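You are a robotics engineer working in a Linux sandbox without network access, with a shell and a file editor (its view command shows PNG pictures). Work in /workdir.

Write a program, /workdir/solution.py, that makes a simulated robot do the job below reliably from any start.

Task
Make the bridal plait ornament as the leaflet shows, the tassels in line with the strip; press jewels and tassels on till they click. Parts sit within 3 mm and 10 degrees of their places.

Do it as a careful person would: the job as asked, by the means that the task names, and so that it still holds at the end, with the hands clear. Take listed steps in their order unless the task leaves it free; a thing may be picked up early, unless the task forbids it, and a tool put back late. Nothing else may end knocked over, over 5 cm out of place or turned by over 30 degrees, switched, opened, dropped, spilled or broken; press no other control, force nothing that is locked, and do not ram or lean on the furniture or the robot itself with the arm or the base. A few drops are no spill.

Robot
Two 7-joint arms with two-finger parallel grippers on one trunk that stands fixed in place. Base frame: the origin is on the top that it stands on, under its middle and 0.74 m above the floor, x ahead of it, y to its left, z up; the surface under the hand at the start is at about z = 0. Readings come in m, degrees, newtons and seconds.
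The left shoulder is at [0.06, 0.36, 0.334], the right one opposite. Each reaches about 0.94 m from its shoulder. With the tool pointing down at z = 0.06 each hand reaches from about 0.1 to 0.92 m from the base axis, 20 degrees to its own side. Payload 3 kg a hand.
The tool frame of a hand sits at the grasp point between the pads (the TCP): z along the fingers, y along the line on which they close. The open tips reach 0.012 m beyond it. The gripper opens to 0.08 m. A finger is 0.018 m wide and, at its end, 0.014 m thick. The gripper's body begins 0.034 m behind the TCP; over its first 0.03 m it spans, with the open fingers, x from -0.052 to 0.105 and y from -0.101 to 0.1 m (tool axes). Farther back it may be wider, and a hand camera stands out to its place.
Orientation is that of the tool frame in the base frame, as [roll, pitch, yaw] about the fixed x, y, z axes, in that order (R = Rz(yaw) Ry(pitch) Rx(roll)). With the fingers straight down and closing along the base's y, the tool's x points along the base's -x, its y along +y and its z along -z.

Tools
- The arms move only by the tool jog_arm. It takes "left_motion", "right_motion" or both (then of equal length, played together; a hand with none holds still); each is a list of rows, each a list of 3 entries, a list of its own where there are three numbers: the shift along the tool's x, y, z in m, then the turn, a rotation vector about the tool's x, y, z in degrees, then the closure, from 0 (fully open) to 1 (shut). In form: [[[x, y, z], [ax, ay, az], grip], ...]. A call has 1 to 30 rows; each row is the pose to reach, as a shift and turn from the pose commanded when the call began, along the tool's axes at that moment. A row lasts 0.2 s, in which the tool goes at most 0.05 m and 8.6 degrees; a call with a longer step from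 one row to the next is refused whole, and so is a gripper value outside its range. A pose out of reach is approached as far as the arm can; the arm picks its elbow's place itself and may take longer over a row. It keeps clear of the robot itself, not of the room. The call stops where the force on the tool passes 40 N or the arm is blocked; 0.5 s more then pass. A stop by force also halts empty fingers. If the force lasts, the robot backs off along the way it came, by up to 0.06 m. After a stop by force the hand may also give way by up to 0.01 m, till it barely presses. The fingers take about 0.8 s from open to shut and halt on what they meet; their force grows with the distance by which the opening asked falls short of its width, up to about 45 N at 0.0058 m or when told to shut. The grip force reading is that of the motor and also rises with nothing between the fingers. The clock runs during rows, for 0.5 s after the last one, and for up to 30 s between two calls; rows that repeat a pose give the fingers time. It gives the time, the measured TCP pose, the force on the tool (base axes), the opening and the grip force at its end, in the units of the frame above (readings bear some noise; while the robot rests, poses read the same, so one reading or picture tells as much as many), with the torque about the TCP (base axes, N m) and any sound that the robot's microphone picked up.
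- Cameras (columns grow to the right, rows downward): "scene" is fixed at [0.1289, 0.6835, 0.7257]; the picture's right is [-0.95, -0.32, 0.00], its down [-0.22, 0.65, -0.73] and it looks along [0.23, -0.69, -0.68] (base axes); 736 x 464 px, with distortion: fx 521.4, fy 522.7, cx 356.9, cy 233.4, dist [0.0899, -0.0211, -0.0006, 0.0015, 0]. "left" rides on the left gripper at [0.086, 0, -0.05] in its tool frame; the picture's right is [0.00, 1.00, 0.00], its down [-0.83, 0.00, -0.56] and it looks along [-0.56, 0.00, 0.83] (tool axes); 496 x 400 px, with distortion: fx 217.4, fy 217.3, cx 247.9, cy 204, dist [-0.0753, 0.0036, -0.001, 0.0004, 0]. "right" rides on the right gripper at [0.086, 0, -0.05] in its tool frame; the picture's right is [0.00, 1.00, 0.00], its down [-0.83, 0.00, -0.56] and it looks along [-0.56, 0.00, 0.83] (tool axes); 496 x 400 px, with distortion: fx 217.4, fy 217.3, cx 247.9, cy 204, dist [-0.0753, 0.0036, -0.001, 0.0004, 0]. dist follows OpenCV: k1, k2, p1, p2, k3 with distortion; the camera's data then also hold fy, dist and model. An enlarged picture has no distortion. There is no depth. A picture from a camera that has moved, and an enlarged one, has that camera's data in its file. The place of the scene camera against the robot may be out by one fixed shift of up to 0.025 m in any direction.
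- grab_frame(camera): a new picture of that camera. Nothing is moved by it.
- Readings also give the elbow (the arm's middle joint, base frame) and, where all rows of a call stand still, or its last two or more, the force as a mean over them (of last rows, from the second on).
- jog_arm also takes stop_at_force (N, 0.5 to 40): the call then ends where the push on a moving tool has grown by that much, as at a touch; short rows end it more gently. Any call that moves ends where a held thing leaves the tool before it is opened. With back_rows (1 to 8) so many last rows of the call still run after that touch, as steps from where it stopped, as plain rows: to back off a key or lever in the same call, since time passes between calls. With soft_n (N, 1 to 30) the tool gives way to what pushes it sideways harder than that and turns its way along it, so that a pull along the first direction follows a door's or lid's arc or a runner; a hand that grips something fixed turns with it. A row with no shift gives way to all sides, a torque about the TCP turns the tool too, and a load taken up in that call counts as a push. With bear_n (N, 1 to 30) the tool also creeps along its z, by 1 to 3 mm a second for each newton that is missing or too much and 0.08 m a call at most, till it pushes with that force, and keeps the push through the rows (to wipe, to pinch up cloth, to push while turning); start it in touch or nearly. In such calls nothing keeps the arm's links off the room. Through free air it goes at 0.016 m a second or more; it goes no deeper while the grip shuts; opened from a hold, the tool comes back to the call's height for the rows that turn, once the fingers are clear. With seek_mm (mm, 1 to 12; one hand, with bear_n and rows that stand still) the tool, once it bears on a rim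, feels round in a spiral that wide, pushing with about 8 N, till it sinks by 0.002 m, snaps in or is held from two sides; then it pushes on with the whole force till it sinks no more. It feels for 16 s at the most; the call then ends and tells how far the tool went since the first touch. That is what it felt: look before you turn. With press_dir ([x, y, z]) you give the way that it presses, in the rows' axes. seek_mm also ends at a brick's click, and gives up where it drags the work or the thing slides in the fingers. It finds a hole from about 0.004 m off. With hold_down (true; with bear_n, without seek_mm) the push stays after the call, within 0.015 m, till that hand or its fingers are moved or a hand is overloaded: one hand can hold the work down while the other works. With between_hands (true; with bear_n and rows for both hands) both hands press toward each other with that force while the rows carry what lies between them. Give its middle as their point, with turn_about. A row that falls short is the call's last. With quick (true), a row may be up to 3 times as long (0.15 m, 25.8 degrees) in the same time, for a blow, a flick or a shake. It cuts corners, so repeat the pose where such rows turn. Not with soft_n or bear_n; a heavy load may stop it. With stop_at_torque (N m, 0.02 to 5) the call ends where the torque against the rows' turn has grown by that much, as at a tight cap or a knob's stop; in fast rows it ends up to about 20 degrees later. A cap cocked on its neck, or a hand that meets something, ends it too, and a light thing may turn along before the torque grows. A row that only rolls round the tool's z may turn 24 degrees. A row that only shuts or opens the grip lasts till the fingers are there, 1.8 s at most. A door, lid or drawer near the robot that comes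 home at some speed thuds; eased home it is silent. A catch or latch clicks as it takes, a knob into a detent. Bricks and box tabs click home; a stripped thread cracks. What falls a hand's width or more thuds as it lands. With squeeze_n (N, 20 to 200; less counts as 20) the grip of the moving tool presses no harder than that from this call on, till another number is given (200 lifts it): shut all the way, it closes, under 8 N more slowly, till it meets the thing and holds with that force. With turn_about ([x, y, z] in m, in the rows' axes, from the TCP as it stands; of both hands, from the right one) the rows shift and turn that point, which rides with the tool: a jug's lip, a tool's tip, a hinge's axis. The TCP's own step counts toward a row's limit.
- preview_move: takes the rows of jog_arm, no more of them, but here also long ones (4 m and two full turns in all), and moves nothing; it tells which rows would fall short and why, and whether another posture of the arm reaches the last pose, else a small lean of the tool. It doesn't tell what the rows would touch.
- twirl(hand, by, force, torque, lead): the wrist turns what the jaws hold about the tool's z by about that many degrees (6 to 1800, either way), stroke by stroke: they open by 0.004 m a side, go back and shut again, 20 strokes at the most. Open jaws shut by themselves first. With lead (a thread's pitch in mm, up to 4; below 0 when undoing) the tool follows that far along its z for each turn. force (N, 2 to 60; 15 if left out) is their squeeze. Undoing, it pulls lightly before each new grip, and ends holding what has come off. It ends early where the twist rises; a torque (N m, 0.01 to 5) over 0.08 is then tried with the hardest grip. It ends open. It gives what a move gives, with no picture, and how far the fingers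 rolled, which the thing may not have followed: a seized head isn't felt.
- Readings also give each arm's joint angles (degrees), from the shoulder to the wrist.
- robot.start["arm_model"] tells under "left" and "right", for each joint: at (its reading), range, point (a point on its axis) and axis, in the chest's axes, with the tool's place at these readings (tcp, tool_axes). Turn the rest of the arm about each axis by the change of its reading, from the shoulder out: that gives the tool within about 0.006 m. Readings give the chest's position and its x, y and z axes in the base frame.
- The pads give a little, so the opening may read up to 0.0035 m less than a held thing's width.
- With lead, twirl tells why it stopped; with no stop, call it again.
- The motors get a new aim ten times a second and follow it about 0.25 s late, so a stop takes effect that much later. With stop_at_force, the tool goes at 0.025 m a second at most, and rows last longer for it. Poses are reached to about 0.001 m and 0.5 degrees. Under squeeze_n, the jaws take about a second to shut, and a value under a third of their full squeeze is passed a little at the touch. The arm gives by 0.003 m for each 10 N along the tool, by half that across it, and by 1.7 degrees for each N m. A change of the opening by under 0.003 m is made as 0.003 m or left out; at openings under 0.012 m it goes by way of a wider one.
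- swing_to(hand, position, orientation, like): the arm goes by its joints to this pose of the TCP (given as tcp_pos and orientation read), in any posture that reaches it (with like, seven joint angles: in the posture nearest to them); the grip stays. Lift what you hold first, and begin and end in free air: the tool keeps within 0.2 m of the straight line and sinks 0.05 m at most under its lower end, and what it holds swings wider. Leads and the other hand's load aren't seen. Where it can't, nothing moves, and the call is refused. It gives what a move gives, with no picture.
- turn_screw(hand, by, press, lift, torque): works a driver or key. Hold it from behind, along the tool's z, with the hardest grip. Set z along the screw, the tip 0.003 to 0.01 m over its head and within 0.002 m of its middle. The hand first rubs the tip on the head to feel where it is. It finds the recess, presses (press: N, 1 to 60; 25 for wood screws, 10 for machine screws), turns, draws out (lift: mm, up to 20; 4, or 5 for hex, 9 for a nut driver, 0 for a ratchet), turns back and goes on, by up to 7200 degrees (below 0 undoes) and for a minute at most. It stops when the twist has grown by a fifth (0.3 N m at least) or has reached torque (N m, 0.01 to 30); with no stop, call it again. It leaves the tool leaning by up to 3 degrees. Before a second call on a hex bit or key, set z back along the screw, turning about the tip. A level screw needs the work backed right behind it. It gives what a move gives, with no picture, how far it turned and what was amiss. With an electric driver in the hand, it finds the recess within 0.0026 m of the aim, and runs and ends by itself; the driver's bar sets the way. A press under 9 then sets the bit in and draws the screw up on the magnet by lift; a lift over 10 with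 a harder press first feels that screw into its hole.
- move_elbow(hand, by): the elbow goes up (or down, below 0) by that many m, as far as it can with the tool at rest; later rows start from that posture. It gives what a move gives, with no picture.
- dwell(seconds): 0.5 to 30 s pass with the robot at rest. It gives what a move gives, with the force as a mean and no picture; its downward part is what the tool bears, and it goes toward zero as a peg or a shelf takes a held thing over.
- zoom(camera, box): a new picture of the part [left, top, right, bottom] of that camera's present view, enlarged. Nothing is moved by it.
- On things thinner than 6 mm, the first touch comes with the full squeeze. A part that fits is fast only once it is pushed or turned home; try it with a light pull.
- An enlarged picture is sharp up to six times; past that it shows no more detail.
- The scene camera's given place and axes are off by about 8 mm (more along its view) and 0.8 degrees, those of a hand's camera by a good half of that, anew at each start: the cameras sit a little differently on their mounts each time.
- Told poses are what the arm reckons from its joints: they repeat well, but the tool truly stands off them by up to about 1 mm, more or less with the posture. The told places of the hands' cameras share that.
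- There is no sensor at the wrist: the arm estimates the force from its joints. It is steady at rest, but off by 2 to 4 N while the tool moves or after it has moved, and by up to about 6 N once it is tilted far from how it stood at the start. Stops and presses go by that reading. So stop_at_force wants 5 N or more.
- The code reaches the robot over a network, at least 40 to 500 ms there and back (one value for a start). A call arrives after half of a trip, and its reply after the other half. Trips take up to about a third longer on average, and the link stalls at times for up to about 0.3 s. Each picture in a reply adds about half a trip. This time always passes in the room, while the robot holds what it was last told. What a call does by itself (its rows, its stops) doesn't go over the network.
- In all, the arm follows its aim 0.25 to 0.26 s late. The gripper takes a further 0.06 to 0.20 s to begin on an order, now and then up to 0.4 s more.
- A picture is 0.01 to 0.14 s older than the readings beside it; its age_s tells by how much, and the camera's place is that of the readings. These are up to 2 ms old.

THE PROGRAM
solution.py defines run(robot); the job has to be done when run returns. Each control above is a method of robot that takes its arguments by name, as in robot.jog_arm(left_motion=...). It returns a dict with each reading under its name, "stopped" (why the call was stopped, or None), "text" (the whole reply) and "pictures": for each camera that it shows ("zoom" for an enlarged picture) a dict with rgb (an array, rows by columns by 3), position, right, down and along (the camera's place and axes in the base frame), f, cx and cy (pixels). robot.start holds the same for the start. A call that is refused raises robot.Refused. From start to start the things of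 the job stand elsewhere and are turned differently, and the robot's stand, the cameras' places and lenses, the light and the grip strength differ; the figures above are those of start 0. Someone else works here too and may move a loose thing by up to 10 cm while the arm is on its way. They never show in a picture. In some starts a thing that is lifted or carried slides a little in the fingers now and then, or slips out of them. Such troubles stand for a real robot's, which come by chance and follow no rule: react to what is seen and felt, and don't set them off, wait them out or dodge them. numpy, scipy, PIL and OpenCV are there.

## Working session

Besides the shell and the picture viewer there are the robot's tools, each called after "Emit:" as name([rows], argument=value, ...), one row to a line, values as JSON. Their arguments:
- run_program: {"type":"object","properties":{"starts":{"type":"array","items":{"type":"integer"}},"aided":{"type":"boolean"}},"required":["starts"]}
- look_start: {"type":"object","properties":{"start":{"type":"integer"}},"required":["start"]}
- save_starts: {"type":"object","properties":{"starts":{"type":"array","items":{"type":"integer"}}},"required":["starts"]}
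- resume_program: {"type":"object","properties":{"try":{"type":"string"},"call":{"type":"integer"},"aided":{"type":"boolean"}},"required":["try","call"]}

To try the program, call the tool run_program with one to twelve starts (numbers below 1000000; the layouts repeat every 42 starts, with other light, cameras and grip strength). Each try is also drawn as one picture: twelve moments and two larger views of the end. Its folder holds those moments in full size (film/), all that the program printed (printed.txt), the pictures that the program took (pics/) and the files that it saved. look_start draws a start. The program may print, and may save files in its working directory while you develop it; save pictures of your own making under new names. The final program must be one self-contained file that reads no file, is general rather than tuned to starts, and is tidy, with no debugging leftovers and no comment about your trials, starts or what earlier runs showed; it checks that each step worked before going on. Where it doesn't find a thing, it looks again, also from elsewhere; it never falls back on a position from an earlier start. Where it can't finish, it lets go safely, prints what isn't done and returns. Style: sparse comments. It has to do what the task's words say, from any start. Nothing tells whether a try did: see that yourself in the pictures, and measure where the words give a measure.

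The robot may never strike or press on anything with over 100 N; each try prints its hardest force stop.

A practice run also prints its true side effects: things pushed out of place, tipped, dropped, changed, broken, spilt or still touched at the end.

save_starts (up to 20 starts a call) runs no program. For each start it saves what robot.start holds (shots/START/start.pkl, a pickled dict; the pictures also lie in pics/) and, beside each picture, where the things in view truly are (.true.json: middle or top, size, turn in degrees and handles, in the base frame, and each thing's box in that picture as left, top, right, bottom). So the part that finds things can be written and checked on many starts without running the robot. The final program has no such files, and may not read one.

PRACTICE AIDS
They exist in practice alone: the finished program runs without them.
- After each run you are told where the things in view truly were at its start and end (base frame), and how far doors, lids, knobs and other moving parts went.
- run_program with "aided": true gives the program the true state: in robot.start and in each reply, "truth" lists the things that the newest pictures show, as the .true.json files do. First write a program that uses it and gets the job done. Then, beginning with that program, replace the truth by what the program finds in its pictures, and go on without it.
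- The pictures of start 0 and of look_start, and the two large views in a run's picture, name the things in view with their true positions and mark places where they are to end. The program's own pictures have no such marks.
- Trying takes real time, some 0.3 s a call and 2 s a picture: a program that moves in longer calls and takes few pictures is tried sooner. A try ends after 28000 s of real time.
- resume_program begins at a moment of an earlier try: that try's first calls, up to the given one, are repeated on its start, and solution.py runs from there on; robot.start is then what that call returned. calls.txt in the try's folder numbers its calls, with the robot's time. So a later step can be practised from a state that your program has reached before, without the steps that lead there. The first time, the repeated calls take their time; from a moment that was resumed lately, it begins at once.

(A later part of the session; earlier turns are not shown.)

```bash
cd /workdir && cat src/d_room.py; cat dev/trace.py; cat dev/sum.py
```

```text
# ---------------------------------------------------------------- what the hand must keep clear of

def lattice(x, y, z, step):
    sides = [np.linspace(a, b, int(np.ceil(abs(b - a) / step)) + 1) for a, b in (x, y, z)]
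    return np.array(list(itertools.product(*sides))) * MM


HAND_BODY = np.vstack([
    *[lattice((x, x), (-102, 102), (-34, -34), 6) for x in (-20, 0, 20)],
    lattice((-24, 24), (-102, 102), (-100, -55), 24), lattice((-52, -28), (-25, 25), (-44.5, -44.5), 7),
    lattice((-52, -52), (-25, 25), (-90, -52), 8), lattice((74, 98), (-22, 22), (-52, -52), 12),
    lattice((74, 106), (-22, 22), (-80, -62), 22), lattice((-65, 30), (-65, 65), (-140, -110), 35),
    lathe([(z, 48) for z in (-150, -200, -250, -290)], 12)])
FINGER = np.vstack([lattice((-9, 9), (0, thick), (z, z), 4.6)
                    for z, thick in ((12.4, 14), (8, 15), (3, 15), (-5, 16), (-15, 22), (-25, 27))])


def fingers(opening):
    return [(FINGER + [0, opening / 2, 0]) * [1, side, 1] for side in (1, -1)]


def hand_points(opening):
    return np.vstack([HAND_BODY, *fingers(opening)])


OPEN_HAND = hand_points(FULL_OPENING)
# The points of the hand that the robot keeps away from an arm's base.
GUARDED = np.flatnonzero([abs(x) < 0.026 or abs(y) < 0.015 or z < -0.1 for x, y, z in OPEN_HAND])


def overlap(point, place, axes):
    """How far (mm) the pads reach down past the point, or within 2 mm of it."""
    (x, _, z), (down_x, _, down_z) = (point - place) @ axes / MM, -axes[2]
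    to_tip, to_edge, slope = 12.4 - z, 9 - np.sign(down_x) * x, abs(down_x) + 1e-6
    return min((to_tip + 2 * slope) / down_z, (to_edge + 2 * down_z) / slope, to_tip * down_z + to_edge * slope)


class Seat:
    """A place on the strip, and the part that has been fitted there."""

    def __init__(self, kind, colour, stud, z, pin_z, name, below=None):
        self.kind, self.colour, self.stud, self.z, self.pin_z = kind, colour, stud, z, pin_z
        self.name, self.below, self.part = name, below, None

    def takes(self, part):
        return part.kind is self.kind and part.colour == self.colour


class Room:
    """Heights over the table's grid, from the overviews, the strip's pose and the parts."""

    def __init__(self, arms):
        self.arms, self.bases = arms, np.array([arm.shoulder for arm in arms])
        wreaths = [Seat(kind, colour, (along, 0), STRIP_Z, SHOULDER_Z, f"{colour} wreath on stud {i}")
                   for i, (along, kind, colour, _) in enumerate(PATTERN, 1)]
        jewels = [Seat(JEWEL, colour, (along, 0), 0.0308, SHOULDER_Z, f"{colour} jewel on stud {i}", wreaths[i - 1])
                  for i, (along, _, _, colour) in enumerate(PATTERN, 1)]
        tassels = [Seat(TASSEL, None, stud, 0.0205, COLLAR_Z, f"tassel {i}") for i, stud in enumerate(TASSEL_STUDS, 1)]
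        self.seats, self.loose, self.phantoms = wreaths + jewels + tassels, [], []
        self.origin = self.heading = None

    @property
    def fitted(self):
        return [seat.part for seat in self.seats if seat.part]

    def credible(self, part):
        disproved = any(other.kind is part.kind and apart(other.middle, part.middle) < 0.015 for other in self.phantoms)
        cell = cells(part.middle)
        return not self.tall[cell] and not self.cloth[cell] and (part.score > 0.8 or not disproved)

    def admits(self, shape, place, axes):
        """Whether a loose part can have this pose: not sunk into the table, nor where a fitted part is."""
        points, middle = shape.points @ axes.T + place, place + axes @ shape.middle
        return (points[:, 2].min() > self.ground[cells(points)].min() - 6 * MM
                and all(np.linalg.norm(middle - part.middle) > 9 * MM for part in self.fitted))

    def base(self, point):
        return self.bases[int(point[1] < 0)]

    def berth(self, point):
        """The nearest place where the hand can turn freely, away from an arm's base and the leaflet."""
        base, point = self.base(point), np.array([min(point[0], self.origin[0] + 0.03), *point[1:]])
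        return point + max(0.215 - apart(point, base), 0) * level(bearing(point - base))

    def on_strip(self, along, across, z=0.0):
        return self.origin + (along * level(self.heading) + across * level(self.heading + 90)) * MM + z * UP

    def outline(self, *profile):
        return np.array([self.on_strip(along, side * half) for along, half in profile for side in (1, -1)])

    def in_the_way(self, seat):
        """The loose parts that lie where the seat's part is to go."""
        wanted = seat.kind.shape.points @ turn(self.heading * UP).T + self.on_strip(*seat.stud)
        return [part for part in self.loose if cdist(np.vstack(part.pieces)[:, :2], wanted[:, :2]).min() < 3 * MM]

    def map_surroundings(self, overviews):
        """What lies far from the board is out of bounds, as are the leaflet, the cloth and the robot's own feet."""
        self.tall = fill(np.ones(GRID, np.float32), self.outline((-525, 370), (640, 370)), 0)
        table = fill(1 - self.tall, self.outline((-275, 135), (400, 135)), 0)
        left = np.arange(GRID[1]) > cells(np.mean([overview.eye for overview in overviews], 0))[1]
        pale, red, green = (np.where(left, *[getattr(overview.seen, name) for overview in overviews]) * table
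                            for name in ("pale", "red", "green"))
        pale[:cells(self.origin)[0] + 125] = 0
        for leaflet in blobs(morph(morph(pale, cv2.MORPH_CLOSE, 9), cv2.MORPH_OPEN, 25) > 0.6, 6000):
            behind = np.cumsum(np.maximum.accumulate(leaflet), 0)
            self.tall = np.maximum(self.tall, np.float32(np.minimum(behind * MM / 0.36, 0.27)))
        self.tall, self.cloth = morph(self.tall, cv2.MORPH_DILATE, 9), np.zeros(GRID, np.float32)
        for cloth in blobs(morph(np.maximum(red, green), cv2.MORPH_CLOSE, 7) > 0.5, 3000):
            inside = cv2.distanceTransform(np.uint8(cloth), cv2.DIST_L2, 3)
            self.cloth += cloth * np.minimum(0.038 + 0.6 * MM * inside, 0.068)
        for centre, radius in [(base, 80) for base in self.bases] + [(np.array([-0.03, 0, 0]), 92)]:
            fill(self.tall, centre + lathe([(0, radius)], 32), 0.45)

    def brush_cloth(self, point):
        """Let the fingers come a little closer to the cloth's soft edge near the point."""
        near = fill(np.zeros(GRID, np.float32), point + lathe([(0, 110)]), 1) > 0
        self.cloth[near] = 0.8 * morph(self.cloth, cv2.MORPH_ERODE, 7)[near]

    def refresh(self, without=None):
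        self.ground = fill(np.zeros(GRID, np.float32), self.outline((-268, 130), (392, 130)), BOARD_Z)
        for profile in ([(-195, 9), (-180, 27), (-156, 33), (142, 19)], [(142, 19), (149, 36), (164, 36), (197, 8)],
                        [(-210, 15), (-195, 15)], [(-135, 44), (-123, 44)], [(88, 33), (100, 33)]):
            fill(self.ground, self.outline(*profile), STRIP_Z)
        pegs = [self.on_strip(along, -95) for along in range(-93, 333, 85)]
        for peg in pegs:
            fill(self.ground, peg + lathe([(0, 8)]), PEG_Z)
        pieces = [peg + lathe([(27, 3)]) for peg in pegs]
        pieces += [self.on_strip(*seat.stud, seat.pin_z) + PIN.points for seat in self.seats]
        pieces += [piece for part in self.loose + self.fitted if part is not without for piece in part.pieces]
        relief = self.ground.copy()
        for piece in sorted(pieces, key=lambda piece: piece[:, 2].max()):
            fill(relief, piece, piece[:, 2].max())
        self.relief = np.maximum.reduce([morph(relief, cv2.MORPH_DILATE, 3), self.tall, self.cloth])

    def rise(self, points, place, axes):
        """How far the hand, given as its points, has to go up from this pose to clear everything."""
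        points = points @ axes.T + place
        x, y, z = (points[GUARDED] - at_height(self.base(place), 0)).T
        if np.any((np.hypot(x, y) < 0.105) & (z > 0.033)):
            return np.inf
        return (self.relief[cells(points)] - points[:, 2]).max() + 1.3 * MM

    def hidden(self, part, pose):
        """How far (mm) other things stand above the hand camera's lines of sight to the part."""
        targets = part.middle + np.outer([-0.6, 0, 0.6], part.kind.shape.radius * part.axes[:, 0])
        lines = np.linspace(targets, pose[0] + pose[1] @ CAMERA_PLACE, 40)[1:20]
        return np.clip((self.relief[cells(lines)] - lines[..., 2]).max(0) / MM, 0, 15).mean()

    def free_spots(self, radius):
        """Level places on the board or the table with nothing within the radius."""
        size = 2 * radius / MM
        high, low = morph(self.relief, cv2.MORPH_DILATE, size), morph(self.relief, cv2.MORPH_ERODE, size)
        return [spot(cell, low[cell]) for cell in itertools.product(range(250, 560, 10), range(400, 1200, 25))
                if high[cell] == low[cell] < STRIP_Z - MM]


# ---------------------------------------------------------------- choosing grasps

TILTS = (0, 15, -15, 30, -25, -33, 42, 52, 58)
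RELAY_COST = 5


class Plan(NamedTuple):
    """Go in from `entry` and take a part at `pick`; at `drop`, fit it or set it down to take it anew."""
    cost: float
    arm: Arm
    handle: Handle
    pick: tuple
    entry: tuple
    held: tuple
    drop: tuple = None
    fits: bool = False


def handle_headings(part, handle, step):
    """Headings of the tool at which the jaws close on the handle, each with how askew they would be."""
    across = part.axes[:, list(handle.across)]
    closing = np.linalg.svd(across[:2].T)[2][-1]
    for heading in bearing(closing) + 90 + np.arange(0, 360, step):
        skew = np.abs(level(heading - 90) @ across).max()
        if skew < (0.25 if part.kind.snaps else 0.45):
            yield heading + handle.askew, skew


def beside(point, axes):
    """The pose from which the hand camera looks steeply down on the point, past what the hand holds."""
    return at_height(point - (0.068 + 0.1 * max(axes[2, 0], 0)) * level(heading_of(axes)), TRAVEL_Z), axes


class Planner:
    """Finds ways to bring a part to its seat, or to a place and posture from which that is easier."""

    def __init__(self, room, part, seat):
        self.room, self.part, self.seat = room, part, seat
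        self.stud = room.on_strip(*seat.stud, seat.z)
        room.refresh(without=part)

    def plans(self):
        """All plans, the cheapest first. Handles and half-made plans wait in the queue at the least they can cost."""
        queue, order, relays = [], itertools.count(), 0

        def offer(cost, entry):
            heapq.heappush(queue, (cost, next(order), entry))

        for plain in self.part.kind.handles:
            for handle in (plain, *plain.makeshifts()):
                offer(handle.risk + RELAY_COST * (not handle.fits), handle)
        while queue:
            entry = heapq.heappop(queue)[2]
            if isinstance(entry, Handle):
                for plan in itertools.chain(*(self.picks(arm, entry) for arm in self.room.arms)):
                    if entry.fits and self.seat.takes(self.part):
                        offer(plan.cost, plan._replace(fits=True))
                    offer(plan.cost + RELAY_COST + self.righting(plan)[0][0], plan)
            elif entry.drop:
                yield entry
            else:
                relays += not entry.fits
                if plan := self.fitting(entry) if entry.fits else self.setting_down(entry):
                    offer(plan.cost - 0.1 * relays * (not plan.fits), plan)

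    def picks(self, arm, handle):
        """The grasps that the arm can make on the handle without touching anything else."""
        room, part, hand = self.room, self.part, hand_points(handle.opening)
        cramped = apart(part.middle, room.base(part.middle)) < 0.17
        step, tilts = (5, (*TILTS, -29.5, 46)) if cramped else (15, TILTS)
        shifts = (0, 3, -3, 6, -6, 8, -8, 10, -10) if cramped and not handle.fits else (0, 3, -3)
        centre = part.place + part.axes @ handle.centre * MM
        top = centre + abs(part.axes[2] @ handle.ridge) * MM * UP
        for (heading, skew), tilt in itertools.product(handle_headings(part, handle, step), tilts):
            axes = tool_axes(heading, tilt)
            cost = arm.strain(centre, axes) + abs(tilt) / 25 + 8 * skew + part.trouble[arm.name]
            cost += handle.risk + (1.5 if arm.parked else arm.twist((centre, axes), arm.aim))
            cost += 3 * sum(np.abs(axes - balk).max() < 0.35 for balk in part.balks)
            for shift in shifts if cost < np.inf else ():
                place = centre - axes @ [shift, handle.aside, handle.depth] * MM
                place[2] += np.clip(room.rise(hand, place, axes), 0, 1)
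                bite = overlap(top, place, axes)
                if bite < 2 or not (entry := self.entry(hand, place, axes)):
                    continue
                held = handle.closed_on(*relative(part.pose, (place, axes)))
                swept = carried(held, (place, axes))
                if (handle.aside or handle.askew) and self.sunk(*swept) > self.sunk(*part.pose) + 2 * MM:
                    continue
                snug = max(room.rise(hand, place + 3 * MM * level(a), axes) for a in range(45, 360, 90)) > MM
                yield Plan(cost + abs(shift) / 3 + max(5 - bite, 0) + snug, arm, handle, (place, axes), entry, held)
                if not snug:
                    break

    def sunk(self, place, axes):
        """How deep the part would be in its surroundings at this pose."""
        points = self.part.kind.shape.points @ axes.T + place
        return max((self.room.relief[cells(points)] - points[:, 2]).max(), 0)

    def entry(self, hand, place, axes):
        """Where the way in to a grasp begins: above it or, close to an arm's base, back along the fingers."""
        entry = place + 0.026 * UP
        for back in range(6, 60, 6):
            if entry[2] > place[2] + 0.017 and self.room.rise(OPEN_HAND, at_height(entry, TRAVEL_Z), axes) < np.inf:
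                return entry, axes
            entry = place - back * MM * axes[:, 2]
            if self.room.rise(hand, entry, axes) > 0:
                break
        return None

    def fitting(self, plan):
        """The plan completed by the tool's pose on the seat, if the part can be fitted from this grasp."""
        room, part, arm, (offset, held) = self.room, self.part, plan.arm, plan.held
        tilt = np.degrees(np.arctan2(held[0, 2], -held[2, 2]))
        if abs(tilt) > 31 or part.kind.snaps and (abs(tilt) > 16 or lean(part.axes) > 4):
            return None
        options, hand = [], hand_points(plan.handle.opening)
        in_line = heading_of(plan.pick[1]) - bearing(part.axes[:, 0])
        for heading in [in_line] if part.kind is TASSEL else range(0, 360, 15):
            axes = tool_axes(room.heading + heading, tilt)
            place = self.stud - axes @ offset
            fall = 0 if part.kind.snaps else max(room.rise(hand, place, axes), 0)
            cost = max(arm.strain(place, axes), arm.strain(*beside(place, axes))) + arm.twist((place, axes), plan.pick)
            cost += abs(tilt) / 15 + 2 * abs(level(heading)[1]) ** 3
            if fall < 7 * MM and cost < np.inf and room.rise(hand, *beside(place, axes)) < 0:
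                options.append(plan._replace(cost=plan.cost + cost, drop=(place + fall * UP, axes)))
        return min(options, key=lambda option: option.cost, default=None)

    def righting(self, plan):
        """The tool's tilts for setting the part down, each with the cost of the regrasps left, the best first."""
        kind, options = self.part.kind, []
        for tilt in TILTS:
            axes = tool_axes(0, tilt) @ plan.held[1]
            regrasps = np.interp(lean(axes), [0, kind.settles, kind.settles + 8, 100, 125, 180], [0, 3, 12, 15, 28, 32])
            topple = max(np.ptp(kind.shape.points @ axes[2]) / MM - 28, 0) / 2
            options.append((regrasps + topple + abs(tilt) / 40, tilt))
        return sorted(options)

    def spots(self):
        """Free places, each with the cost of going by way of it."""
        def reach(arm, point):
            return min(arm.strain(point, tool_axes(bearing(arm.shoulder - point))), 6)

        spots, kept = [], []
        for margin, cost in ((0.03, RELAY_COST), (0.012, RELAY_COST + 1.5)):
            for place in self.room.free_spots(self.part.kind.shape.radius + margin):
                onward = min(reach(arm, place) + reach(arm, self.stud) for arm in self.room.arms)
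                repeats = sum(apart(place, visit) < 0.04 for visit in self.part.visits)
                spots.append((cost + onward + repeats + 3 * apart(place, self.part.middle), place))
        for cost, place in sorted(spots, key=first):
            if all(apart(place, other) > 0.045 for _, other in kept):
                kept.append((cost, place))
        return kept

    def regrasping(self, plan, drop, pose):
        """How awkward it will be to take the part again, once it has this pose."""
        if lean(pose[1]) > 45:
            heading = bearing(pose[1][:, 2])
            heading += 180 * (abs(wrap(heading - heading_of(drop[1]))) > 90)
            tilted = [(drop[0], tool_axes(heading, tilt)) for tilt in (52, -33)]
            blocked = sum(self.room.rise(hand_points(plan.handle.opening), *grasp) > 4 * MM for grasp in tilted)
            return 4 * blocked + sum(min(plan.arm.strain(*grasp), 4) for grasp in tilted)
        if self.part.kind is not TASSEL:
            return 0
        return min(8, *(arm.strain(pose[0], tool_axes(bearing(pose[1][:, 0]) + flip)) + 1.5 * (arm is not plan.arm)
                        + arm.strain(self.stud, tool_axes(self.room.heading + flip))
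                        + arm.strain(*beside(self.stud, tool_axes(self.room.heading + flip)))
                        for arm in self.room.arms for flip in (0, 180)))

    def setting_down(self, plan):
        """The plan completed by a free place where the part ends as near to upright as this grasp allows."""
        shape, (offset, held) = self.part.kind.shape, plan.held
        hand, load = hand_points(plan.handle.opening), shape.points @ held.T + offset
        options, best = [], plan._replace(cost=np.inf)
        for (cost, tilt), (detour, place), heading in itertools.product(self.righting(plan)[:2], self.spots,
                                                                        range(0, 360, 30)):
            axes = tool_axes(heading, tilt)
            place = at_height(place - axes @ (offset + held @ shape.middle), place[2] - (load @ axes[2]).min() + MM / 2)
            options.append((plan.cost + cost + detour + plan.arm.strain(place, axes), (place, axes)))
        for cost, drop in sorted(options, key=first):
            if cost >= best.cost:
                break
            fall = max(self.room.rise(hand, *drop), 0)
            cost += fall / (3 * MM) + plan.arm.twist(drop, plan.pick)
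            cost += self.regrasping(plan, drop, carried(plan.held, drop))
            if fall < 10 * MM and cost < best.cost:
                best = plan._replace(cost=cost, drop=(drop[0] + fall * UP, drop[1]))
        return best if best.cost < np.inf else None

import builtins,time,pickle,traceback
_log=open('log.txt','w'); np.set_printoptions(suppress=True,precision=1,linewidth=200)
_T={'t':[],'time':0,'n':0,'pic':None,'t0':time.time()}; _D=open('trace.pkl','wb')
def log(*a): builtins.print(f"{_T['n']:3d} {_T['time']:4.0f}",*a,file=_log,flush=True)
class _Rb:
    def __init__(s,r): s.r=r; s.start=r.start; s.Refused=r.Refused
    def __getattr__(s,k):
        f=getattr(s.r,k)
        def g(**kw):
            _T['n']+=1
            try: d=f(**kw)
            except s.Refused as e: log('  REFUSED',k,str(e)[:150]); raise
            _T['time']=d.get('time_s',_T['time'])
            if k=='zoom':
                t=d.get('truth',[]); _T['t']=t['things'] if isinstance(t,dict) else t
                p=dict(d['pictures']['zoom']); p['rgb']=cv2.imencode('.png',p['rgb'])[1]; _T['pic']=p
                st=[f.name for f in traceback.extract_stack() if f.name in ('overlook','calibrate','inspect','decide','holding','find_pin','look_around','check_seat')]
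                J=_T['job']; P=J.part; a=[a for a in J.arms if a.name==kw['camera']][0]
                pickle.dump(dict(n=_T['n'],tag=st[-1] if st else '',pic=p,mount=a.mount,tool=(a.place,a.axes),truth=_T['t'],arm=a.name,part=P and (P.kind.name,P.kind.shape.radius,P.place,P.axes),strip=(J.room.origin,J.room.heading)),_D); _D.flush()
            if k=='preview_move' and 'fall short' in d['text']: log('    preview',d['text'][28:170].replace('\n',' '))
            if d.get('right_elbow') is not None and (J:=_T.get('job')) and not J.arms[1].parked and k!='swing_to' and (lw:=J.arms[1].leeway(d['right_elbow']))<0.04: log('    ELBOW',k,round(lw,3),d['right_joint angles'])
            if k=='move_elbow': _T['el']=_T.get('el',0)+1
            if d.get('heard'): log('    heard',d['heard'])
            if d.get('stopped'): a=_T['job'].arm; log('    stop',d['stopped'].split(': ',1)[-1][:60],a and np.array(d[a.name+'_tcp_pos'])*1000,a and d[a.name+'_wrist_force'])
            return d
        return g
def _err(part,pose=None):
    mid=part.middle if pose is None else pose[0]+pose[1]@part.kind.shape.middle
    T=[t for t in _T['t'] if part.kind.name in t['name']]
    if not T: return ''
    t=min(T,key=lambda t:np.linalg.norm(t['centre']-mid)); return f"| true-est {(t['centre']-mid)*1000} tilt {t['tilt']} yaw {t['yaw']}"
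def _pose(p): return f"{p[0]*1000} h{heading_of(p[1])%360:.0f} t{np.degrees(np.arctan2(p[1][2,0],-p[1][2,2])):.0f}"
def _hold(h): return f"{h[0]*1000} pitch {np.degrees(np.arctan2(h[1][0,2],-h[1][2,2])):.1f} yaw {bearing(h[1][:,0]):.0f}"
def _wrap(name,before=None,after=None):
    f=getattr(Job,name)
    def g(s,*a,**k):
        if before and (m:=before(s,*a)): log(m)
        r=f(s,*a,**k)
        if after and (m:=after(s,r,*a)): log(m)
        return r
    setattr(Job,name,g)
_wrap('calibrate',None,lambda s,r:f"cal {s.arm.name} {s.arm.mount*[1e3,1e3,1e3,1,1,1]} {s.room.origin*1000} {s.room.heading:.2f}")
_stock=lambda s,r,*a:"stock "+' '.join(f"{p.kind.name[0]}{str(p.colour)[0]}({p.middle[0]*1000:.0f},{p.middle[1]*1000:.0f}){p.score:.2f}" for p in s.room.loose)
_wrap('take_stock',None,_stock); _wrap('look_around',None,_stock)
_wrap('fill',lambda s,seat:f"== {seat.name}  (real {time.time()-_T['t0']:.0f} cpu {time.process_time():.0f})")
_wrap('locate',None,lambda s,r,p,*a:f"  loc {s.arm.name[0]} {p.colour} {p.place*1000} lean {lean(p.axes):.0f} yaw {bearing(p.axes[:,0]):.0f} {_err(p)}")
_wrap('take',lambda s,p,pl:f"  take {pl.cost:.1f} w{pl.handle.width} a{pl.handle.aside:.0f} s{pl.handle.askew} {_pose(pl.pick)} -> {'FIT' if pl.fits else 'RELAY'} {_pose(pl.drop)}",lambda s,r,*a:f"    width {s.arm.width*1000:.1f} held {_hold(s.held)} j{s.arm.joints.round()}")
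_wrap('holding',None,lambda s,r:f"    holding {r} w{s.arm.width*1000:.1f}" if not r or s.part.kind is LARGE else None)
def _slide(s,*a):
    if not _T['t']: return
    s.arm.look(s.arm.place,0.03); p=carried(s.held,s.arm.pose); mid=p[0]+p[1]@s.part.kind.shape.middle
    t=min(_T['t'],key=lambda t:np.linalg.norm(t['centre']-mid)); return f"    slide(tool) {(t['centre']-mid)@s.arm.axes*1000} tilt {t['tilt']}/{lean(p[1]):.0f} yaw {t['yaw']}"
_wrap('press_home',_slide)
_wrap('straighten',None,lambda s,r:f"    straight h{heading_of(s.arm.axes)%360:.1f} {_err(s.part,carried(s.held,s.arm.pose))}")
_wrap('find_pin',None,lambda s,r,seat:f"    pin origin {s.room.origin[:2]*1000}")
_wrap('release',lambda s:f"    release {_pose((s.arm.place,s.arm.axes))} j{s.arm.joints.round()}")
_wrap('recover',lambda s,e,*a:f"  SETBACK {type(e).__name__} {str(e)[:110]} {_err(s.part) if s.part else ''}")
def _dump(s,e,seat):
    if _T.setdefault('dumps',0)<6 and not isinstance(e,(Lost,Slipped)):
        _T['dumps']+=1; P=lambda p:(p.kind.name,p.kind.shape.radius,p.colour,p.place,p.axes,p.score,p is s.part)
        pickle.dump(dict(tall=np.float16(s.room.tall),cloth=np.float16(s.room.cloth),strip=(s.room.origin,s.room.heading),loose=[P(p) for p in s.room.loose],seats=[x.part and P(x.part) for x in s.room.seats],seat=s.room.seats.index(seat),arm=s.arm and s.arm.name,aim=s.arm and s.arm.aim,held=s.held),open(f"dump{_T['n']}.pkl",'wb'))
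_wrap('recover',_dump)
def run(robot):
    _T['job']=j=Job(_Rb(robot))
    try: j.run()
    except Exception: log(traceback.format_exc()); print('CRASH')
    log('END',_T.get('el'),f"real {time.time()-_T['t0']:.0f} cpu {time.process_time():.0f} MB {__import__('resource').getrusage(0).ru_maxrss//1000}",[s.name for s in j.room.seats if not s.part])
import sys,glob,re
# condensed log: only seats with something unusual
for f in sorted(glob.glob(f'/workdir/runs/{sys.argv[1]}*/log.txt')):
    L=['','']+open(f).read().split('\n'); print('#####',f.split('/')[3],L[-2][:200])
    blocks=[[]]
    for l in L:
        if ' == ' in l: blocks.append([])
        blocks[-1].append(l)
    for b in blocks:
        out=[]
        for l in b:
            n=l.split()[0] if l.split() else ''
            if 'SETBACK' in l: out.append(f"{n}:{l.split('SETBACK ')[1].split(' |')[0][:70]}")
            elif 'RELAY' in l: m=re.search(r'w(\S+) .*?h(\d+) t(\S+) ->.*h(\d+) t(\S+)',l); out.append(f"{n}:relay(w{m[1]} t{m[3]}>{m[5]})")
            elif 'slide(tool)' in l:
                v=[float(x) for x in l.split('[')[1].split(']')[0].split()]; t=re.search(r'tilt (\d+)/(\d+)',l)
                if max(map(abs,v))>2.2 or abs(int(t[1])-int(t[2]))>3: out.append(f"{n}:slide{v}t{t[1]}")
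            elif ' loc ' in l and 'true-est' in l:
                v=[float(x) for x in l.split('true-est [')[1].split(']')[0].split()]; a=int(re.search(r'lean (\d+)',l)[1]); t=int(re.search(r'tilt (\d+)',l)[1])
                if max(map(abs,v))>2.2 or abs(a-t)>18: out.append(f"{n}:LOC{v} {a}/{t}")
            elif 'REFUSED' in l or 'Error' in l or ('heard' in l and 'snap' not in l): out.append(l.strip()[:110])
        st=sum(' stop the force' in l for l in b); tk=sum('FIT' in l for l in b); pv=sum('preview' in l for l in b)
        if st>3: out.append(f'stops={st}')
        if el:=[(float(l.split()[4]),l.split()[0]) for l in b if 'ELBOW' in l]: out.append(f'elbow={min(el)}')
        if tk>1: out.append(f'fits={tk}')
        if pv>3: out.append(f'previews={pv}')
        if out: print(' ',re.sub(r' +\(real.*| on stud','',b[0].split('== ')[-1])[:22],'|','; '.join(out)[:int(sys.argv[2]) if sys.argv[2:] else 600])
```

```bash
cd /workdir; ls runs | tail -20; ls runs/050_start2031 | head -20; cat runs/050_start2031/printed.txt | head -40
```

```text
046_start2020
047_start2021
047_start2022
047_start2023
047_start2024
047_start2025
047_start2026
048_start2027
048_start2028
048_start2029
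048_start2030
048_start2031
048_start2032
049_start2032
050_start2031
050_start2032
050_start2033
050_start2034
050_start2035
050_start2036
calls.txt
dump309.pkl
dump440.pkl
film
film.png
log.txt
pics
printed.txt
solution.py
trace.pkl
The ornament is complete.
```

```bash
cd /workdir && cat src/a_geom.py src/b_vision.py
```

```text
import contextlib
import copy
import functools
import heapq
import itertools
from types import SimpleNamespace
from typing import NamedTuple

import cv2
import numpy as np
from scipy.optimize import least_squares
from scipy.spatial.distance import cdist
from scipy.spatial.transform import Rotation

MM = 0.001
UP = np.array([0.0, 0.0, 1.0])


# ---------------------------------------------------------------- geometry

def first(entry):
    return entry[0]


def unit(v):
    return v / (np.linalg.norm(v, axis=-1, keepdims=True) + 1e-12)


def wrap(angle):
    return (angle + 180) % 360 - 180


def bearing(v):
    return np.degrees(np.arctan2(v[1], v[0]))


def level(angle):
    return np.array([np.cos(np.radians(angle)), np.sin(np.radians(angle)), 0.0])


def apart(a, b):
    return np.hypot(a[0] - b[0], a[1] - b[1])


def at_height(p, z):
    return np.array([p[0], p[1], z])


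def turn(vector):
    return Rotation.from_rotvec(vector, degrees=True).as_matrix()


def tool_axes(heading, tilt=0.0):
    """Fingers down with the camera toward `heading`; a positive tilt raises the camera."""
    c, s = np.cos(np.radians(tilt)), np.sin(np.radians(tilt))
    x, z = level(heading) * c + UP * s, level(heading) * s - UP * c
    return np.column_stack([x, level(heading - 90), z])


def heading_of(axes):
    return bearing(axes[:, 1]) + 90


def lean(axes):
    return np.degrees(np.arccos(np.clip(axes[2, 2], -1, 1)))


def relative(pose, frame):
    return (pose[0] - frame[0]) @ frame[1], frame[1].T @ pose[1]


def carried(pose, frame):
    return frame[0] + frame[1] @ pose[0], frame[1] @ pose[1]


class View:
    """An enlarged hand picture with the camera's mounting error taken out."""

    def __init__(self, picture, mount, cast=(0, 0)):
        self.rgb, self.cast = picture["rgb"], cast
        self.f, self.centre = picture["f"], np.array([picture["cx"], picture["cy"]])
        self.told_axes = np.column_stack([picture[k] for k in ("right", "down", "along")])
        self.told_place = np.array(picture["position"])
        self.remount(mount)

    def remount(self, mount):
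        self.place = self.told_place + self.told_axes @ mount[:3]
        self.axes = self.told_axes @ turn(mount[3:])

    def project(self, points):
        q = (points - self.place) @ self.axes
        return self.centre + self.f * q[..., :2] / np.maximum(q[..., 2:], 1e-3)

    def scale(self, point):
        return self.f / ((point - self.place) @ self.axes[:, 2])

    def pixel_area(self, point):
        """The mm2 that a pixel covers at the point, square to the line of sight."""
        return unit(point - self.place) @ self.axes[:, 2] / (self.scale(point) * MM) ** 2

    def hit(self, pixel, z):
        ray = self.axes @ np.append((pixel - self.centre) / self.f, 1)
        return self.place + ray * (z - self.place[2]) / ray[2]


# ---------------------------------------------------------------- colours

BODY, WHITE, BLACK, HOLE, FLAT, TINT = range(1, 7)
WOOD = (0.32, 0.47)


def ramp(value, low, high):
    return np.float32(np.clip((value - low) / (high - low), 0, 1))


def morph(image, operation, size):
    return cv2.morphologyEx(image, operation, np.ones((int(size) | 1,) * 2, np.uint8))


def log_channels(view):
    return np.moveaxis(np.log(cv2.GaussianBlur(np.float32(view.rgb), (0, 0), 0.8) + 4), 2, 0)


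def colour_cast(views):
    """How much warmer and yellower than usual the table's wood looks in these pictures."""
    warm, yellow = np.hstack([-np.diff(log_channels(view)[:, ::4, ::4].reshape(3, -1), axis=0) for view in views])
    woody = (warm > 0.08) & (warm < 0.65) & (yellow > 0.25) & (yellow < 0.9)
    return [float(np.median(layer[woody])) - usual for layer, usual in zip((warm, yellow), WOOD)]


def colours(view, point):
    """Maps, from 0 to 1, of the colours that tell parts as far off as the point from the wood and the board."""
    (r, g, b), zoom = log_channels(view), view.scale(point) * MM
    warm, yellow, light = r - g - view.cast[0], g - b - view.cast[1], np.maximum.reduce([r, g, b])
    shade = np.percentile(light, 55) - light
    woody = (warm > 0.16) & (warm < 0.55) & (yellow > 0.26) & (yellow < 0.7) & (shade < 0.8)
    tone = [np.median(warm[woody]), np.median(yellow[woody])] if woody.mean() > 0.08 else WOOD
    pale = ramp(np.hypot(warm - 0.15 * tone[0], yellow - 0.1 * tone[1]) / np.hypot(*tone), 0.65, 0.45)
    slope = sum(np.hypot(*np.gradient(cv2.GaussianBlur(layer, (0, 0), 0.2 * zoom))) for layer in (g, warm))
    clipped = ramp(r, 5.45, 5.55) * ramp(warm, 0.15, 0.35)
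    seen = SimpleNamespace(
        pale=pale,
        white=pale * ramp(shade, 0.9, 0.6),
        black=ramp(shade, 0.7, 1.0) * ramp(np.hypot(warm, yellow), 0.6, 0.4),
        blue=ramp(-yellow, 0.1, 0.25) * ramp(-warm, 0.2, 0.4),
        red=ramp(warm + 0.15 * clipped - np.maximum(yellow, 0), 0.45, 0.7),
        orange=ramp(warm + 0.3 * clipped, 0.48, 0.66) * ramp(yellow, 0.7, 1.0),
        green=ramp(-warm, 0.35, 0.6) * ramp(yellow, 0.1, 0.3),
        stem=ramp(-warm, 0.15, 0.4) * ramp(r - b, -0.1, 0.2),
        bud=ramp(warm, -0.45, -0.2),
        gold=ramp(yellow - tone[1], 0.18, 0.36),
        brass=ramp(2 * warm + yellow, -0.8, 0.4) * ramp(yellow, 0.3, 0.6),
        glare=ramp(np.minimum(r, g), 5.48, 5.54),
        pit=ramp(morph(r, cv2.MORPH_BLACKHAT, 8 * zoom), 0.15, 0.5),
        rough=ramp(cv2.GaussianBlur(slope * zoom, (0, 0), 0.5 * zoom), 0.08, 0.3) * ramp(warm, -0.1, 0.15))
    olive = (1 - seen.blue) * (1 - pale) * ramp(tone[0] * np.clip(yellow / tone[1], 0, 1) - warm, 0.15, 0.3)
    seen.pink, seen.metal = seen.red, np.maximum(seen.gold, olive)
    seen.pearl = morph(seen.white, cv2.MORPH_TOPHAT, 7 * zoom)
    seen.body = morph(np.maximum.reduce([seen.black, seen.pearl, seen.red, seen.metal]), cv2.MORPH_CLOSE, zoom)
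    seen.paper = morph(morph(pale, cv2.MORPH_ERODE, 22 * zoom), cv2.MORPH_DILATE, 26 * zoom)
    seen.strip = seen.green * morph(morph(seen.green, cv2.MORPH_ERODE, 10 * zoom), cv2.MORPH_DILATE, 16 * zoom)
    return seen


def trinket_evidence(seen):
    body, gem = np.maximum(seen.body * (1 - seen.strip), seen.glare), np.maximum(seen.red, seen.green - seen.strip)
    return {BODY: 2 * body - 1 - 0.8 * np.maximum.reduce([seen.pearl, seen.black, gem]),
            WHITE: body + 2 * seen.pearl - 1.5, BLACK: 0.7 * body + 1.3 * seen.black - 1, TINT: body + 2 * gem - 1.5,
            HOLE: 2 * (body + seen.rough - 1), FLAT: 2 * (body - seen.rough)}


def wreath_evidence(seen):
    bud = np.maximum.reduce([seen.pale * (1 - 0.6 * seen.paper), seen.orange, seen.pink])
    hole = seen.pit * seen.bud
    return {BODY: 2 * bud + seen.stem - 1, TINT: seen.stem + 0.5 * bud,
            WHITE: 2 * seen.white - hole - 0.5, HOLE: 2 * hole + 0.5 * seen.bud - 0.5}


def stud_evidence(seen):
    return {BODY: 2 * seen.brass - 0.9, TINT: -0.5 * seen.brass}


def beside_board(evidence):
    """The evidence for a part on the table, some of which the board's edge may hide."""
    return lambda seen: {label: layer * (1 - 0.65 * seen.blue) for label, layer in evidence(seen).items()}


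def appraise(view, evidence, point, *zooms):
    """Copies of the view, at these px/mm, that carry a map of evidence for each label."""
    view.seen = colours(view, point)
    maps = evidence(view.seen)
    for zoom in zooms:
        small, factor = copy.copy(view), min(1, zoom / (view.scale(point) * MM))
        layers = [cv2.resize(maps.get(label, 0 * maps[BODY]), None, fx=factor, fy=factor,
                             interpolation=cv2.INTER_AREA) for label in range(TINT + 1)]
        small.evidence = np.dstack(layers)
        small.index = np.arange(layers[0].size, dtype=np.int32).reshape(layers[0].shape) * len(layers)
        small.f, small.centre = view.f * factor, (view.centre + 0.5) * factor - 0.5
        yield small


# ---------------------------------------------------------------- fitting shapes to pictures

ANY = np.eye(6)


def climb(gain, size, step, finest):
    """Pattern search from zero for the top of `gain`."""
    x, best = np.zeros(size), gain(np.zeros(size))
    for _ in range(60):
        origin = x
        for direction in np.eye(size) * step:
            for trial in (x + direction, x - direction):
                if (value := gain(trial)) > best:
                    x, best = trial, value
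                    break
        stride = x - origin
        while stride.any() and (value := gain(x + stride)) > best:
            x, best = x + stride, value
        if not stride.any():
            step /= 2
            if step < finest:
                break
    return x


class Shape:
    """Labelled convex pieces, drawn from far to near. A piece may name the point that it is ranked by."""

    def __init__(self, *pieces):
        self.labels, self.pieces = [piece[0] for piece in pieces], [piece[1] for piece in pieces]
        self.points = np.vstack(self.pieces)
        self.ends = np.cumsum([0] + [len(piece) for piece in self.pieces])
        self.ranks = np.array([piece[2] if len(piece) > 2 else piece[1].mean(0) for piece in pieces])
        self.middle = (self.points.min(0) + self.points.max(0)) / 2
        self.radius = np.linalg.norm(self.points - self.middle, axis=1).max()

    def draw(self, view, place, axes):
        """Label picture of the shape and the pixel of its top left corner."""
        pixels = np.clip(view.project(self.points @ axes.T + place), -600, 1200)
        corner = np.floor(pixels.min(0)).astype(int)
        fixed = np.rint((pixels - corner) * 16).astype(np.int32)
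        canvas = np.zeros(fixed.max(0)[::-1] // 16 + 2, np.uint8)
        for i in np.argsort(self.ranks @ ((view.place - place) @ axes), kind="stable"):
            cv2.fillConvexPoly(canvas, cv2.convexHull(fixed[self.ends[i]:self.ends[i + 1]]), self.labels[i], shift=4)
        return canvas, corner

    def overlay(self, view, place, axes):
        canvas, (u, v) = self.draw(view, place, axes)
        return cv2.warpAffine(canvas, np.float32([[1, 0, u], [0, 1, v]]), view.rgb.shape[1::-1],
                              flags=cv2.INTER_NEAREST)

    def support(self, view, place, axes):
        """The pixels that agree with the shape, less those that don't."""
        canvas, (u, v) = self.draw(view, place, axes)
        canvas = canvas[max(-v, 0):, max(-u, 0):]
        index = view.index[max(v, 0):, max(u, 0):][:canvas.shape[0], :canvas.shape[1]]
        return view.evidence.take(index + canvas[:index.shape[0], :index.shape[1]]).sum()

    def score(self, views, place, axes):
        middle = place + axes @ self.middle
        return np.mean([self.support(view, place, axes) * view.pixel_area(middle) for view in views])

    def likeness(self, view, place, axes):
        return self.support(view, place, axes) / np.count_nonzero(self.draw(view, place, axes)[0])

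    def find(self, view, place, axes, reach):
        """Best score and pose among the level shifts of up to `reach`."""
        canvas, corner = self.draw(view, place, axes)
        pad = int(reach * view.scale(place)) + 1
        shift = np.float32(np.column_stack([np.eye(2), pad - corner]))
        size = (canvas.shape[1] + 2 * pad, canvas.shape[0] + 2 * pad)
        scores = sum(cv2.matchTemplate(cv2.warpAffine(view.evidence[..., label], shift, size),
                                       np.float32(canvas == label), cv2.TM_CCORR) for label in set(self.labels))
        _, best, _, pixel = cv2.minMaxLoc(scores)
        place = view.hit(view.project(place) + pixel - pad, place[2])
        return best * view.pixel_area(place + axes @ self.middle), place, axes

    def triangulate(self, views, place, axes, reach):
        """Score and pose where the lines of sight to the best match in each view meet."""
        middles = [self.find(view, place, axes, reach)[1] + axes @ self.middle for view in views]
        rays = [unit(middle - view.place) for view, middle in zip(views, middles)]
        across = [np.eye(3) - 0.999 * np.outer(ray, ray) for ray in rays]
        place = np.linalg.solve(sum(across), sum(map(np.dot, across, middles))) - axes @ self.middle
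        return self.score(views, place, axes), place, axes

    def fit(self, views, place, axes, freedom=ANY, step=0.5, finest=0.03):
        """Best score and pose nearby. The rows of `freedom` are the shifts and turns that are allowed."""
        def pose(x):
            turned = turn(5 * x[3:]) @ axes
            return place + x[:3] * MM + (axes - turned) @ self.middle, turned

        def image(p, a):
            return np.ravel([view.project(self.points @ a.T + p) / (view.scale(place) * MM) for view in views])

        motion = np.array([image(*pose(x)) for x in freedom]) - image(place, axes)
        sizes, modes = np.linalg.eigh(2 * motion @ motion.T / motion.shape[1])
        basis = (modes / np.sqrt(sizes + 0.04)).T[::-1] @ freedom
        weights = [view.pixel_area(place) for view in views]

        def gain(x):
            trial = pose(x @ basis)
            return sum(weight * self.support(view, *trial) for view, weight in zip(views, weights))

        best = pose(climb(gain, len(basis), step, finest) @ basis)
        return self.score(views, *best), *best


def best_of(fits, count=1):
    return sorted(fits, key=first, reverse=True)[:count]


# ---------------------------------------------------------------- the kit

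def lathe(profile, sides=20, axis=2):
    """Points of a convex turned piece; the profile lists (position on the axis, radius) in mm."""
    points = [at_height(r * level(a), z) for z, r in profile for a in np.arange(sides) * 360 / sides]
    return np.roll(points, axis + 1, axis=1) * MM


def ball(radius):
    return lathe([(radius * np.sin(a), radius * np.cos(a)) for a in np.radians([-75, -38, 0, 38, 75])], 10)


class Handle(NamedTuple):
    """A way to take a part: the jaws close across the part's axes that `across` lists. Lengths in mm."""
    centre: tuple
    across: tuple
    width: float
    depth: float = 7
    ridge: tuple = (0, 0, 0)
    fits: bool = False
    swivels: bool = False
    turns: tuple = ()
    aside: float = 0
    askew: float = 0

    @property
    def opening(self):
        cos, sin, _ = level(0 if self.swivels else abs(self.askew))
        return min((self.width + 18 * sin) / cos + 2 * abs(self.aside) + 9, 80) * MM

    @property
    def risk(self):
        return abs(self.aside + self.askew) / 7 + self.width / 40

    def makeshifts(self):
        """A narrow grasp begun off centre or askew, so that the closing jaws draw the part in or turn it."""
        for side in (1, -1) if self.width < 30 else ():
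            yield self._replace(fits=False, aside=side * (75 - self.width) / 2)
            for angle in self.turns:
                yield self._replace(fits=False, askew=side * angle)

    def closed_on(self, offset, axes):
        """The part's pose in the tool's frame once the jaws have centred and squared it."""
        centre, closing = offset + axes @ self.centre * MM, axes[1].copy()
        closing[2 if self.swivels else list(self.across)] = 0
        axes = Rotation.align_vectors([[0, 1, 0]], [axes @ closing])[0].as_matrix() @ axes
        return centre * [1, 0, 1] - axes @ self.centre * MM, axes


class Kind(NamedTuple):
    """A sort of part. Its origin is the mouth of its hole, z is up once fitted, x runs along a tassel."""
    name: str
    shape: Shape
    evidence: object
    rests: list
    handles: list
    settles: float
    lookalikes: tuple = ()
    snaps: bool = True


def wreath(diameter):
    r = diameter / 2
    shape = Shape((BODY, lathe([(0.5, r - 3.2), (5.5, r - 0.2), (10.3, r - 4.2)], 24), -UP),
                  (TINT, lathe([(8.3, r - 9.6)]), -UP / 2),
                  (WHITE, lathe([(9.7, 6.7), (11.6, 6.7)])), (HOLE, lathe([(11.6, 3.5)]), UP))
    rests = [np.eye(3)] + [turn(25 * level(a)) for a in range(0, 360, 60)]
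    rim = Handle((0, 0, 3), (2,), diameter - 1, 6, (0, 0, 2), True)
    return Kind("wreath", shape, wreath_evidence, rests, [rim], settles=60, snaps=False)


JEWEL = Kind(
    "jewel",
    Shape((BODY, lathe([(0, 10), (11.4, 10)]), -UP / 2), (HOLE, lathe([(0, 3.3)]), -UP),
          (TINT, lathe([(11.4, 5), (14, 4.5), (14.4, 2)])),
          *[(WHITE, ball(1.9) + centre) for centre in lathe([(12.1, 7.9)], 12)]),
    trinket_evidence,
    [np.eye(3), turn([180, 0, 0])] + [turn(lean * level(a)) for lean in (45, 90, 135) for a in range(0, 360, 30)],
    [Handle((0, 0, 5.7), (2,), 20, ridge=(0, 0, 5.5), fits=True), Handle((0, 0, 7.2), (0, 1), 14.5)],
    settles=40, lookalikes=(180,))

TASSEL = Kind(
    "tassel",
    Shape((BODY, lathe([(0, 6.2), (0.7, 6.9), (18, 6.9), (21.2, 3.7)])),
          (HOLE, lathe([(0, 3.3)])), (FLAT, lathe([(21.2, 3)])),
          *[(label, lathe(profile, 16, 0) + 10 * MM * UP) for label, profile in [
              (BODY, [(6, 1.7), (18, 1.7)]), (BODY, [(14.6, 1.7), (16.1, 3.7), (17.6, 1.7)]),
              (BODY, [(17.9, 2), (20.4, 5), (25.9, 8.6), (35.1, 10)]), (BLACK, [(35.1, 9.6), (59, 9.7), (62, 6.8)])]]),
    trinket_evidence,
    [turn(yaw * UP) @ turn([roll, 0, 0]) for yaw in range(0, 360, 15) for roll in (0, 60, 120)],
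    [Handle((0, 0, 9), (0, 2), 13.5, ridge=(0, 0, 8), fits=True, swivels=True, turns=(25, 45)),
     Handle((42, 0, 10), (0,), 20, turns=(25, 45)), Handle((52, 0, 10), (0,), 20),
     Handle((0, 0, 10.6), (0, 1), 21), Handle((27.5, 0, 10), (1, 2), 68.5)],
    settles=24, lookalikes=(45, 90, 135, 180, 225, 270, 315))

SMALL, MEDIUM, LARGE = wreath(39), wreath(48), wreath(57)

# The leaflet's pattern, from the tassel end: the stud's place along the strip (mm), wreath, its colour, jewel.
PATTERN = [(116.2, SMALL, "orange", "green"), (70.1, SMALL, "white", "red"),
           (19.4, MEDIUM, "pink", "green"), (-35.6, MEDIUM, "white", "red"),
           (-95.3, LARGE, "orange", "green"), (-159.3, LARGE, "white", "red")]
TASSEL_STUDS = [(188, 0), (158, 26), (158, -26)]
STRIP_LENGTH = 385
BOARD_Z, STRIP_Z, COLLAR_Z, PEG_Z, SHOULDER_Z, PIN_LENGTH = 0.012, 0.019, 0.02, 0.022, 0.0302, 0.0084

PIN_PIECE = (BODY, lathe([(0, 2.2), (5, 2.2), (8.4, 1.2)]))
PIN = Shape((BODY, lathe([(-0.5, 3), (0, 3)])), PIN_PIECE)
STUD = Shape((TINT, lathe([(-10.3, 11), (4, 9)]), -UP), (BODY, lathe([(-10.3, 3), (0, 3)])), PIN_PIECE)
```

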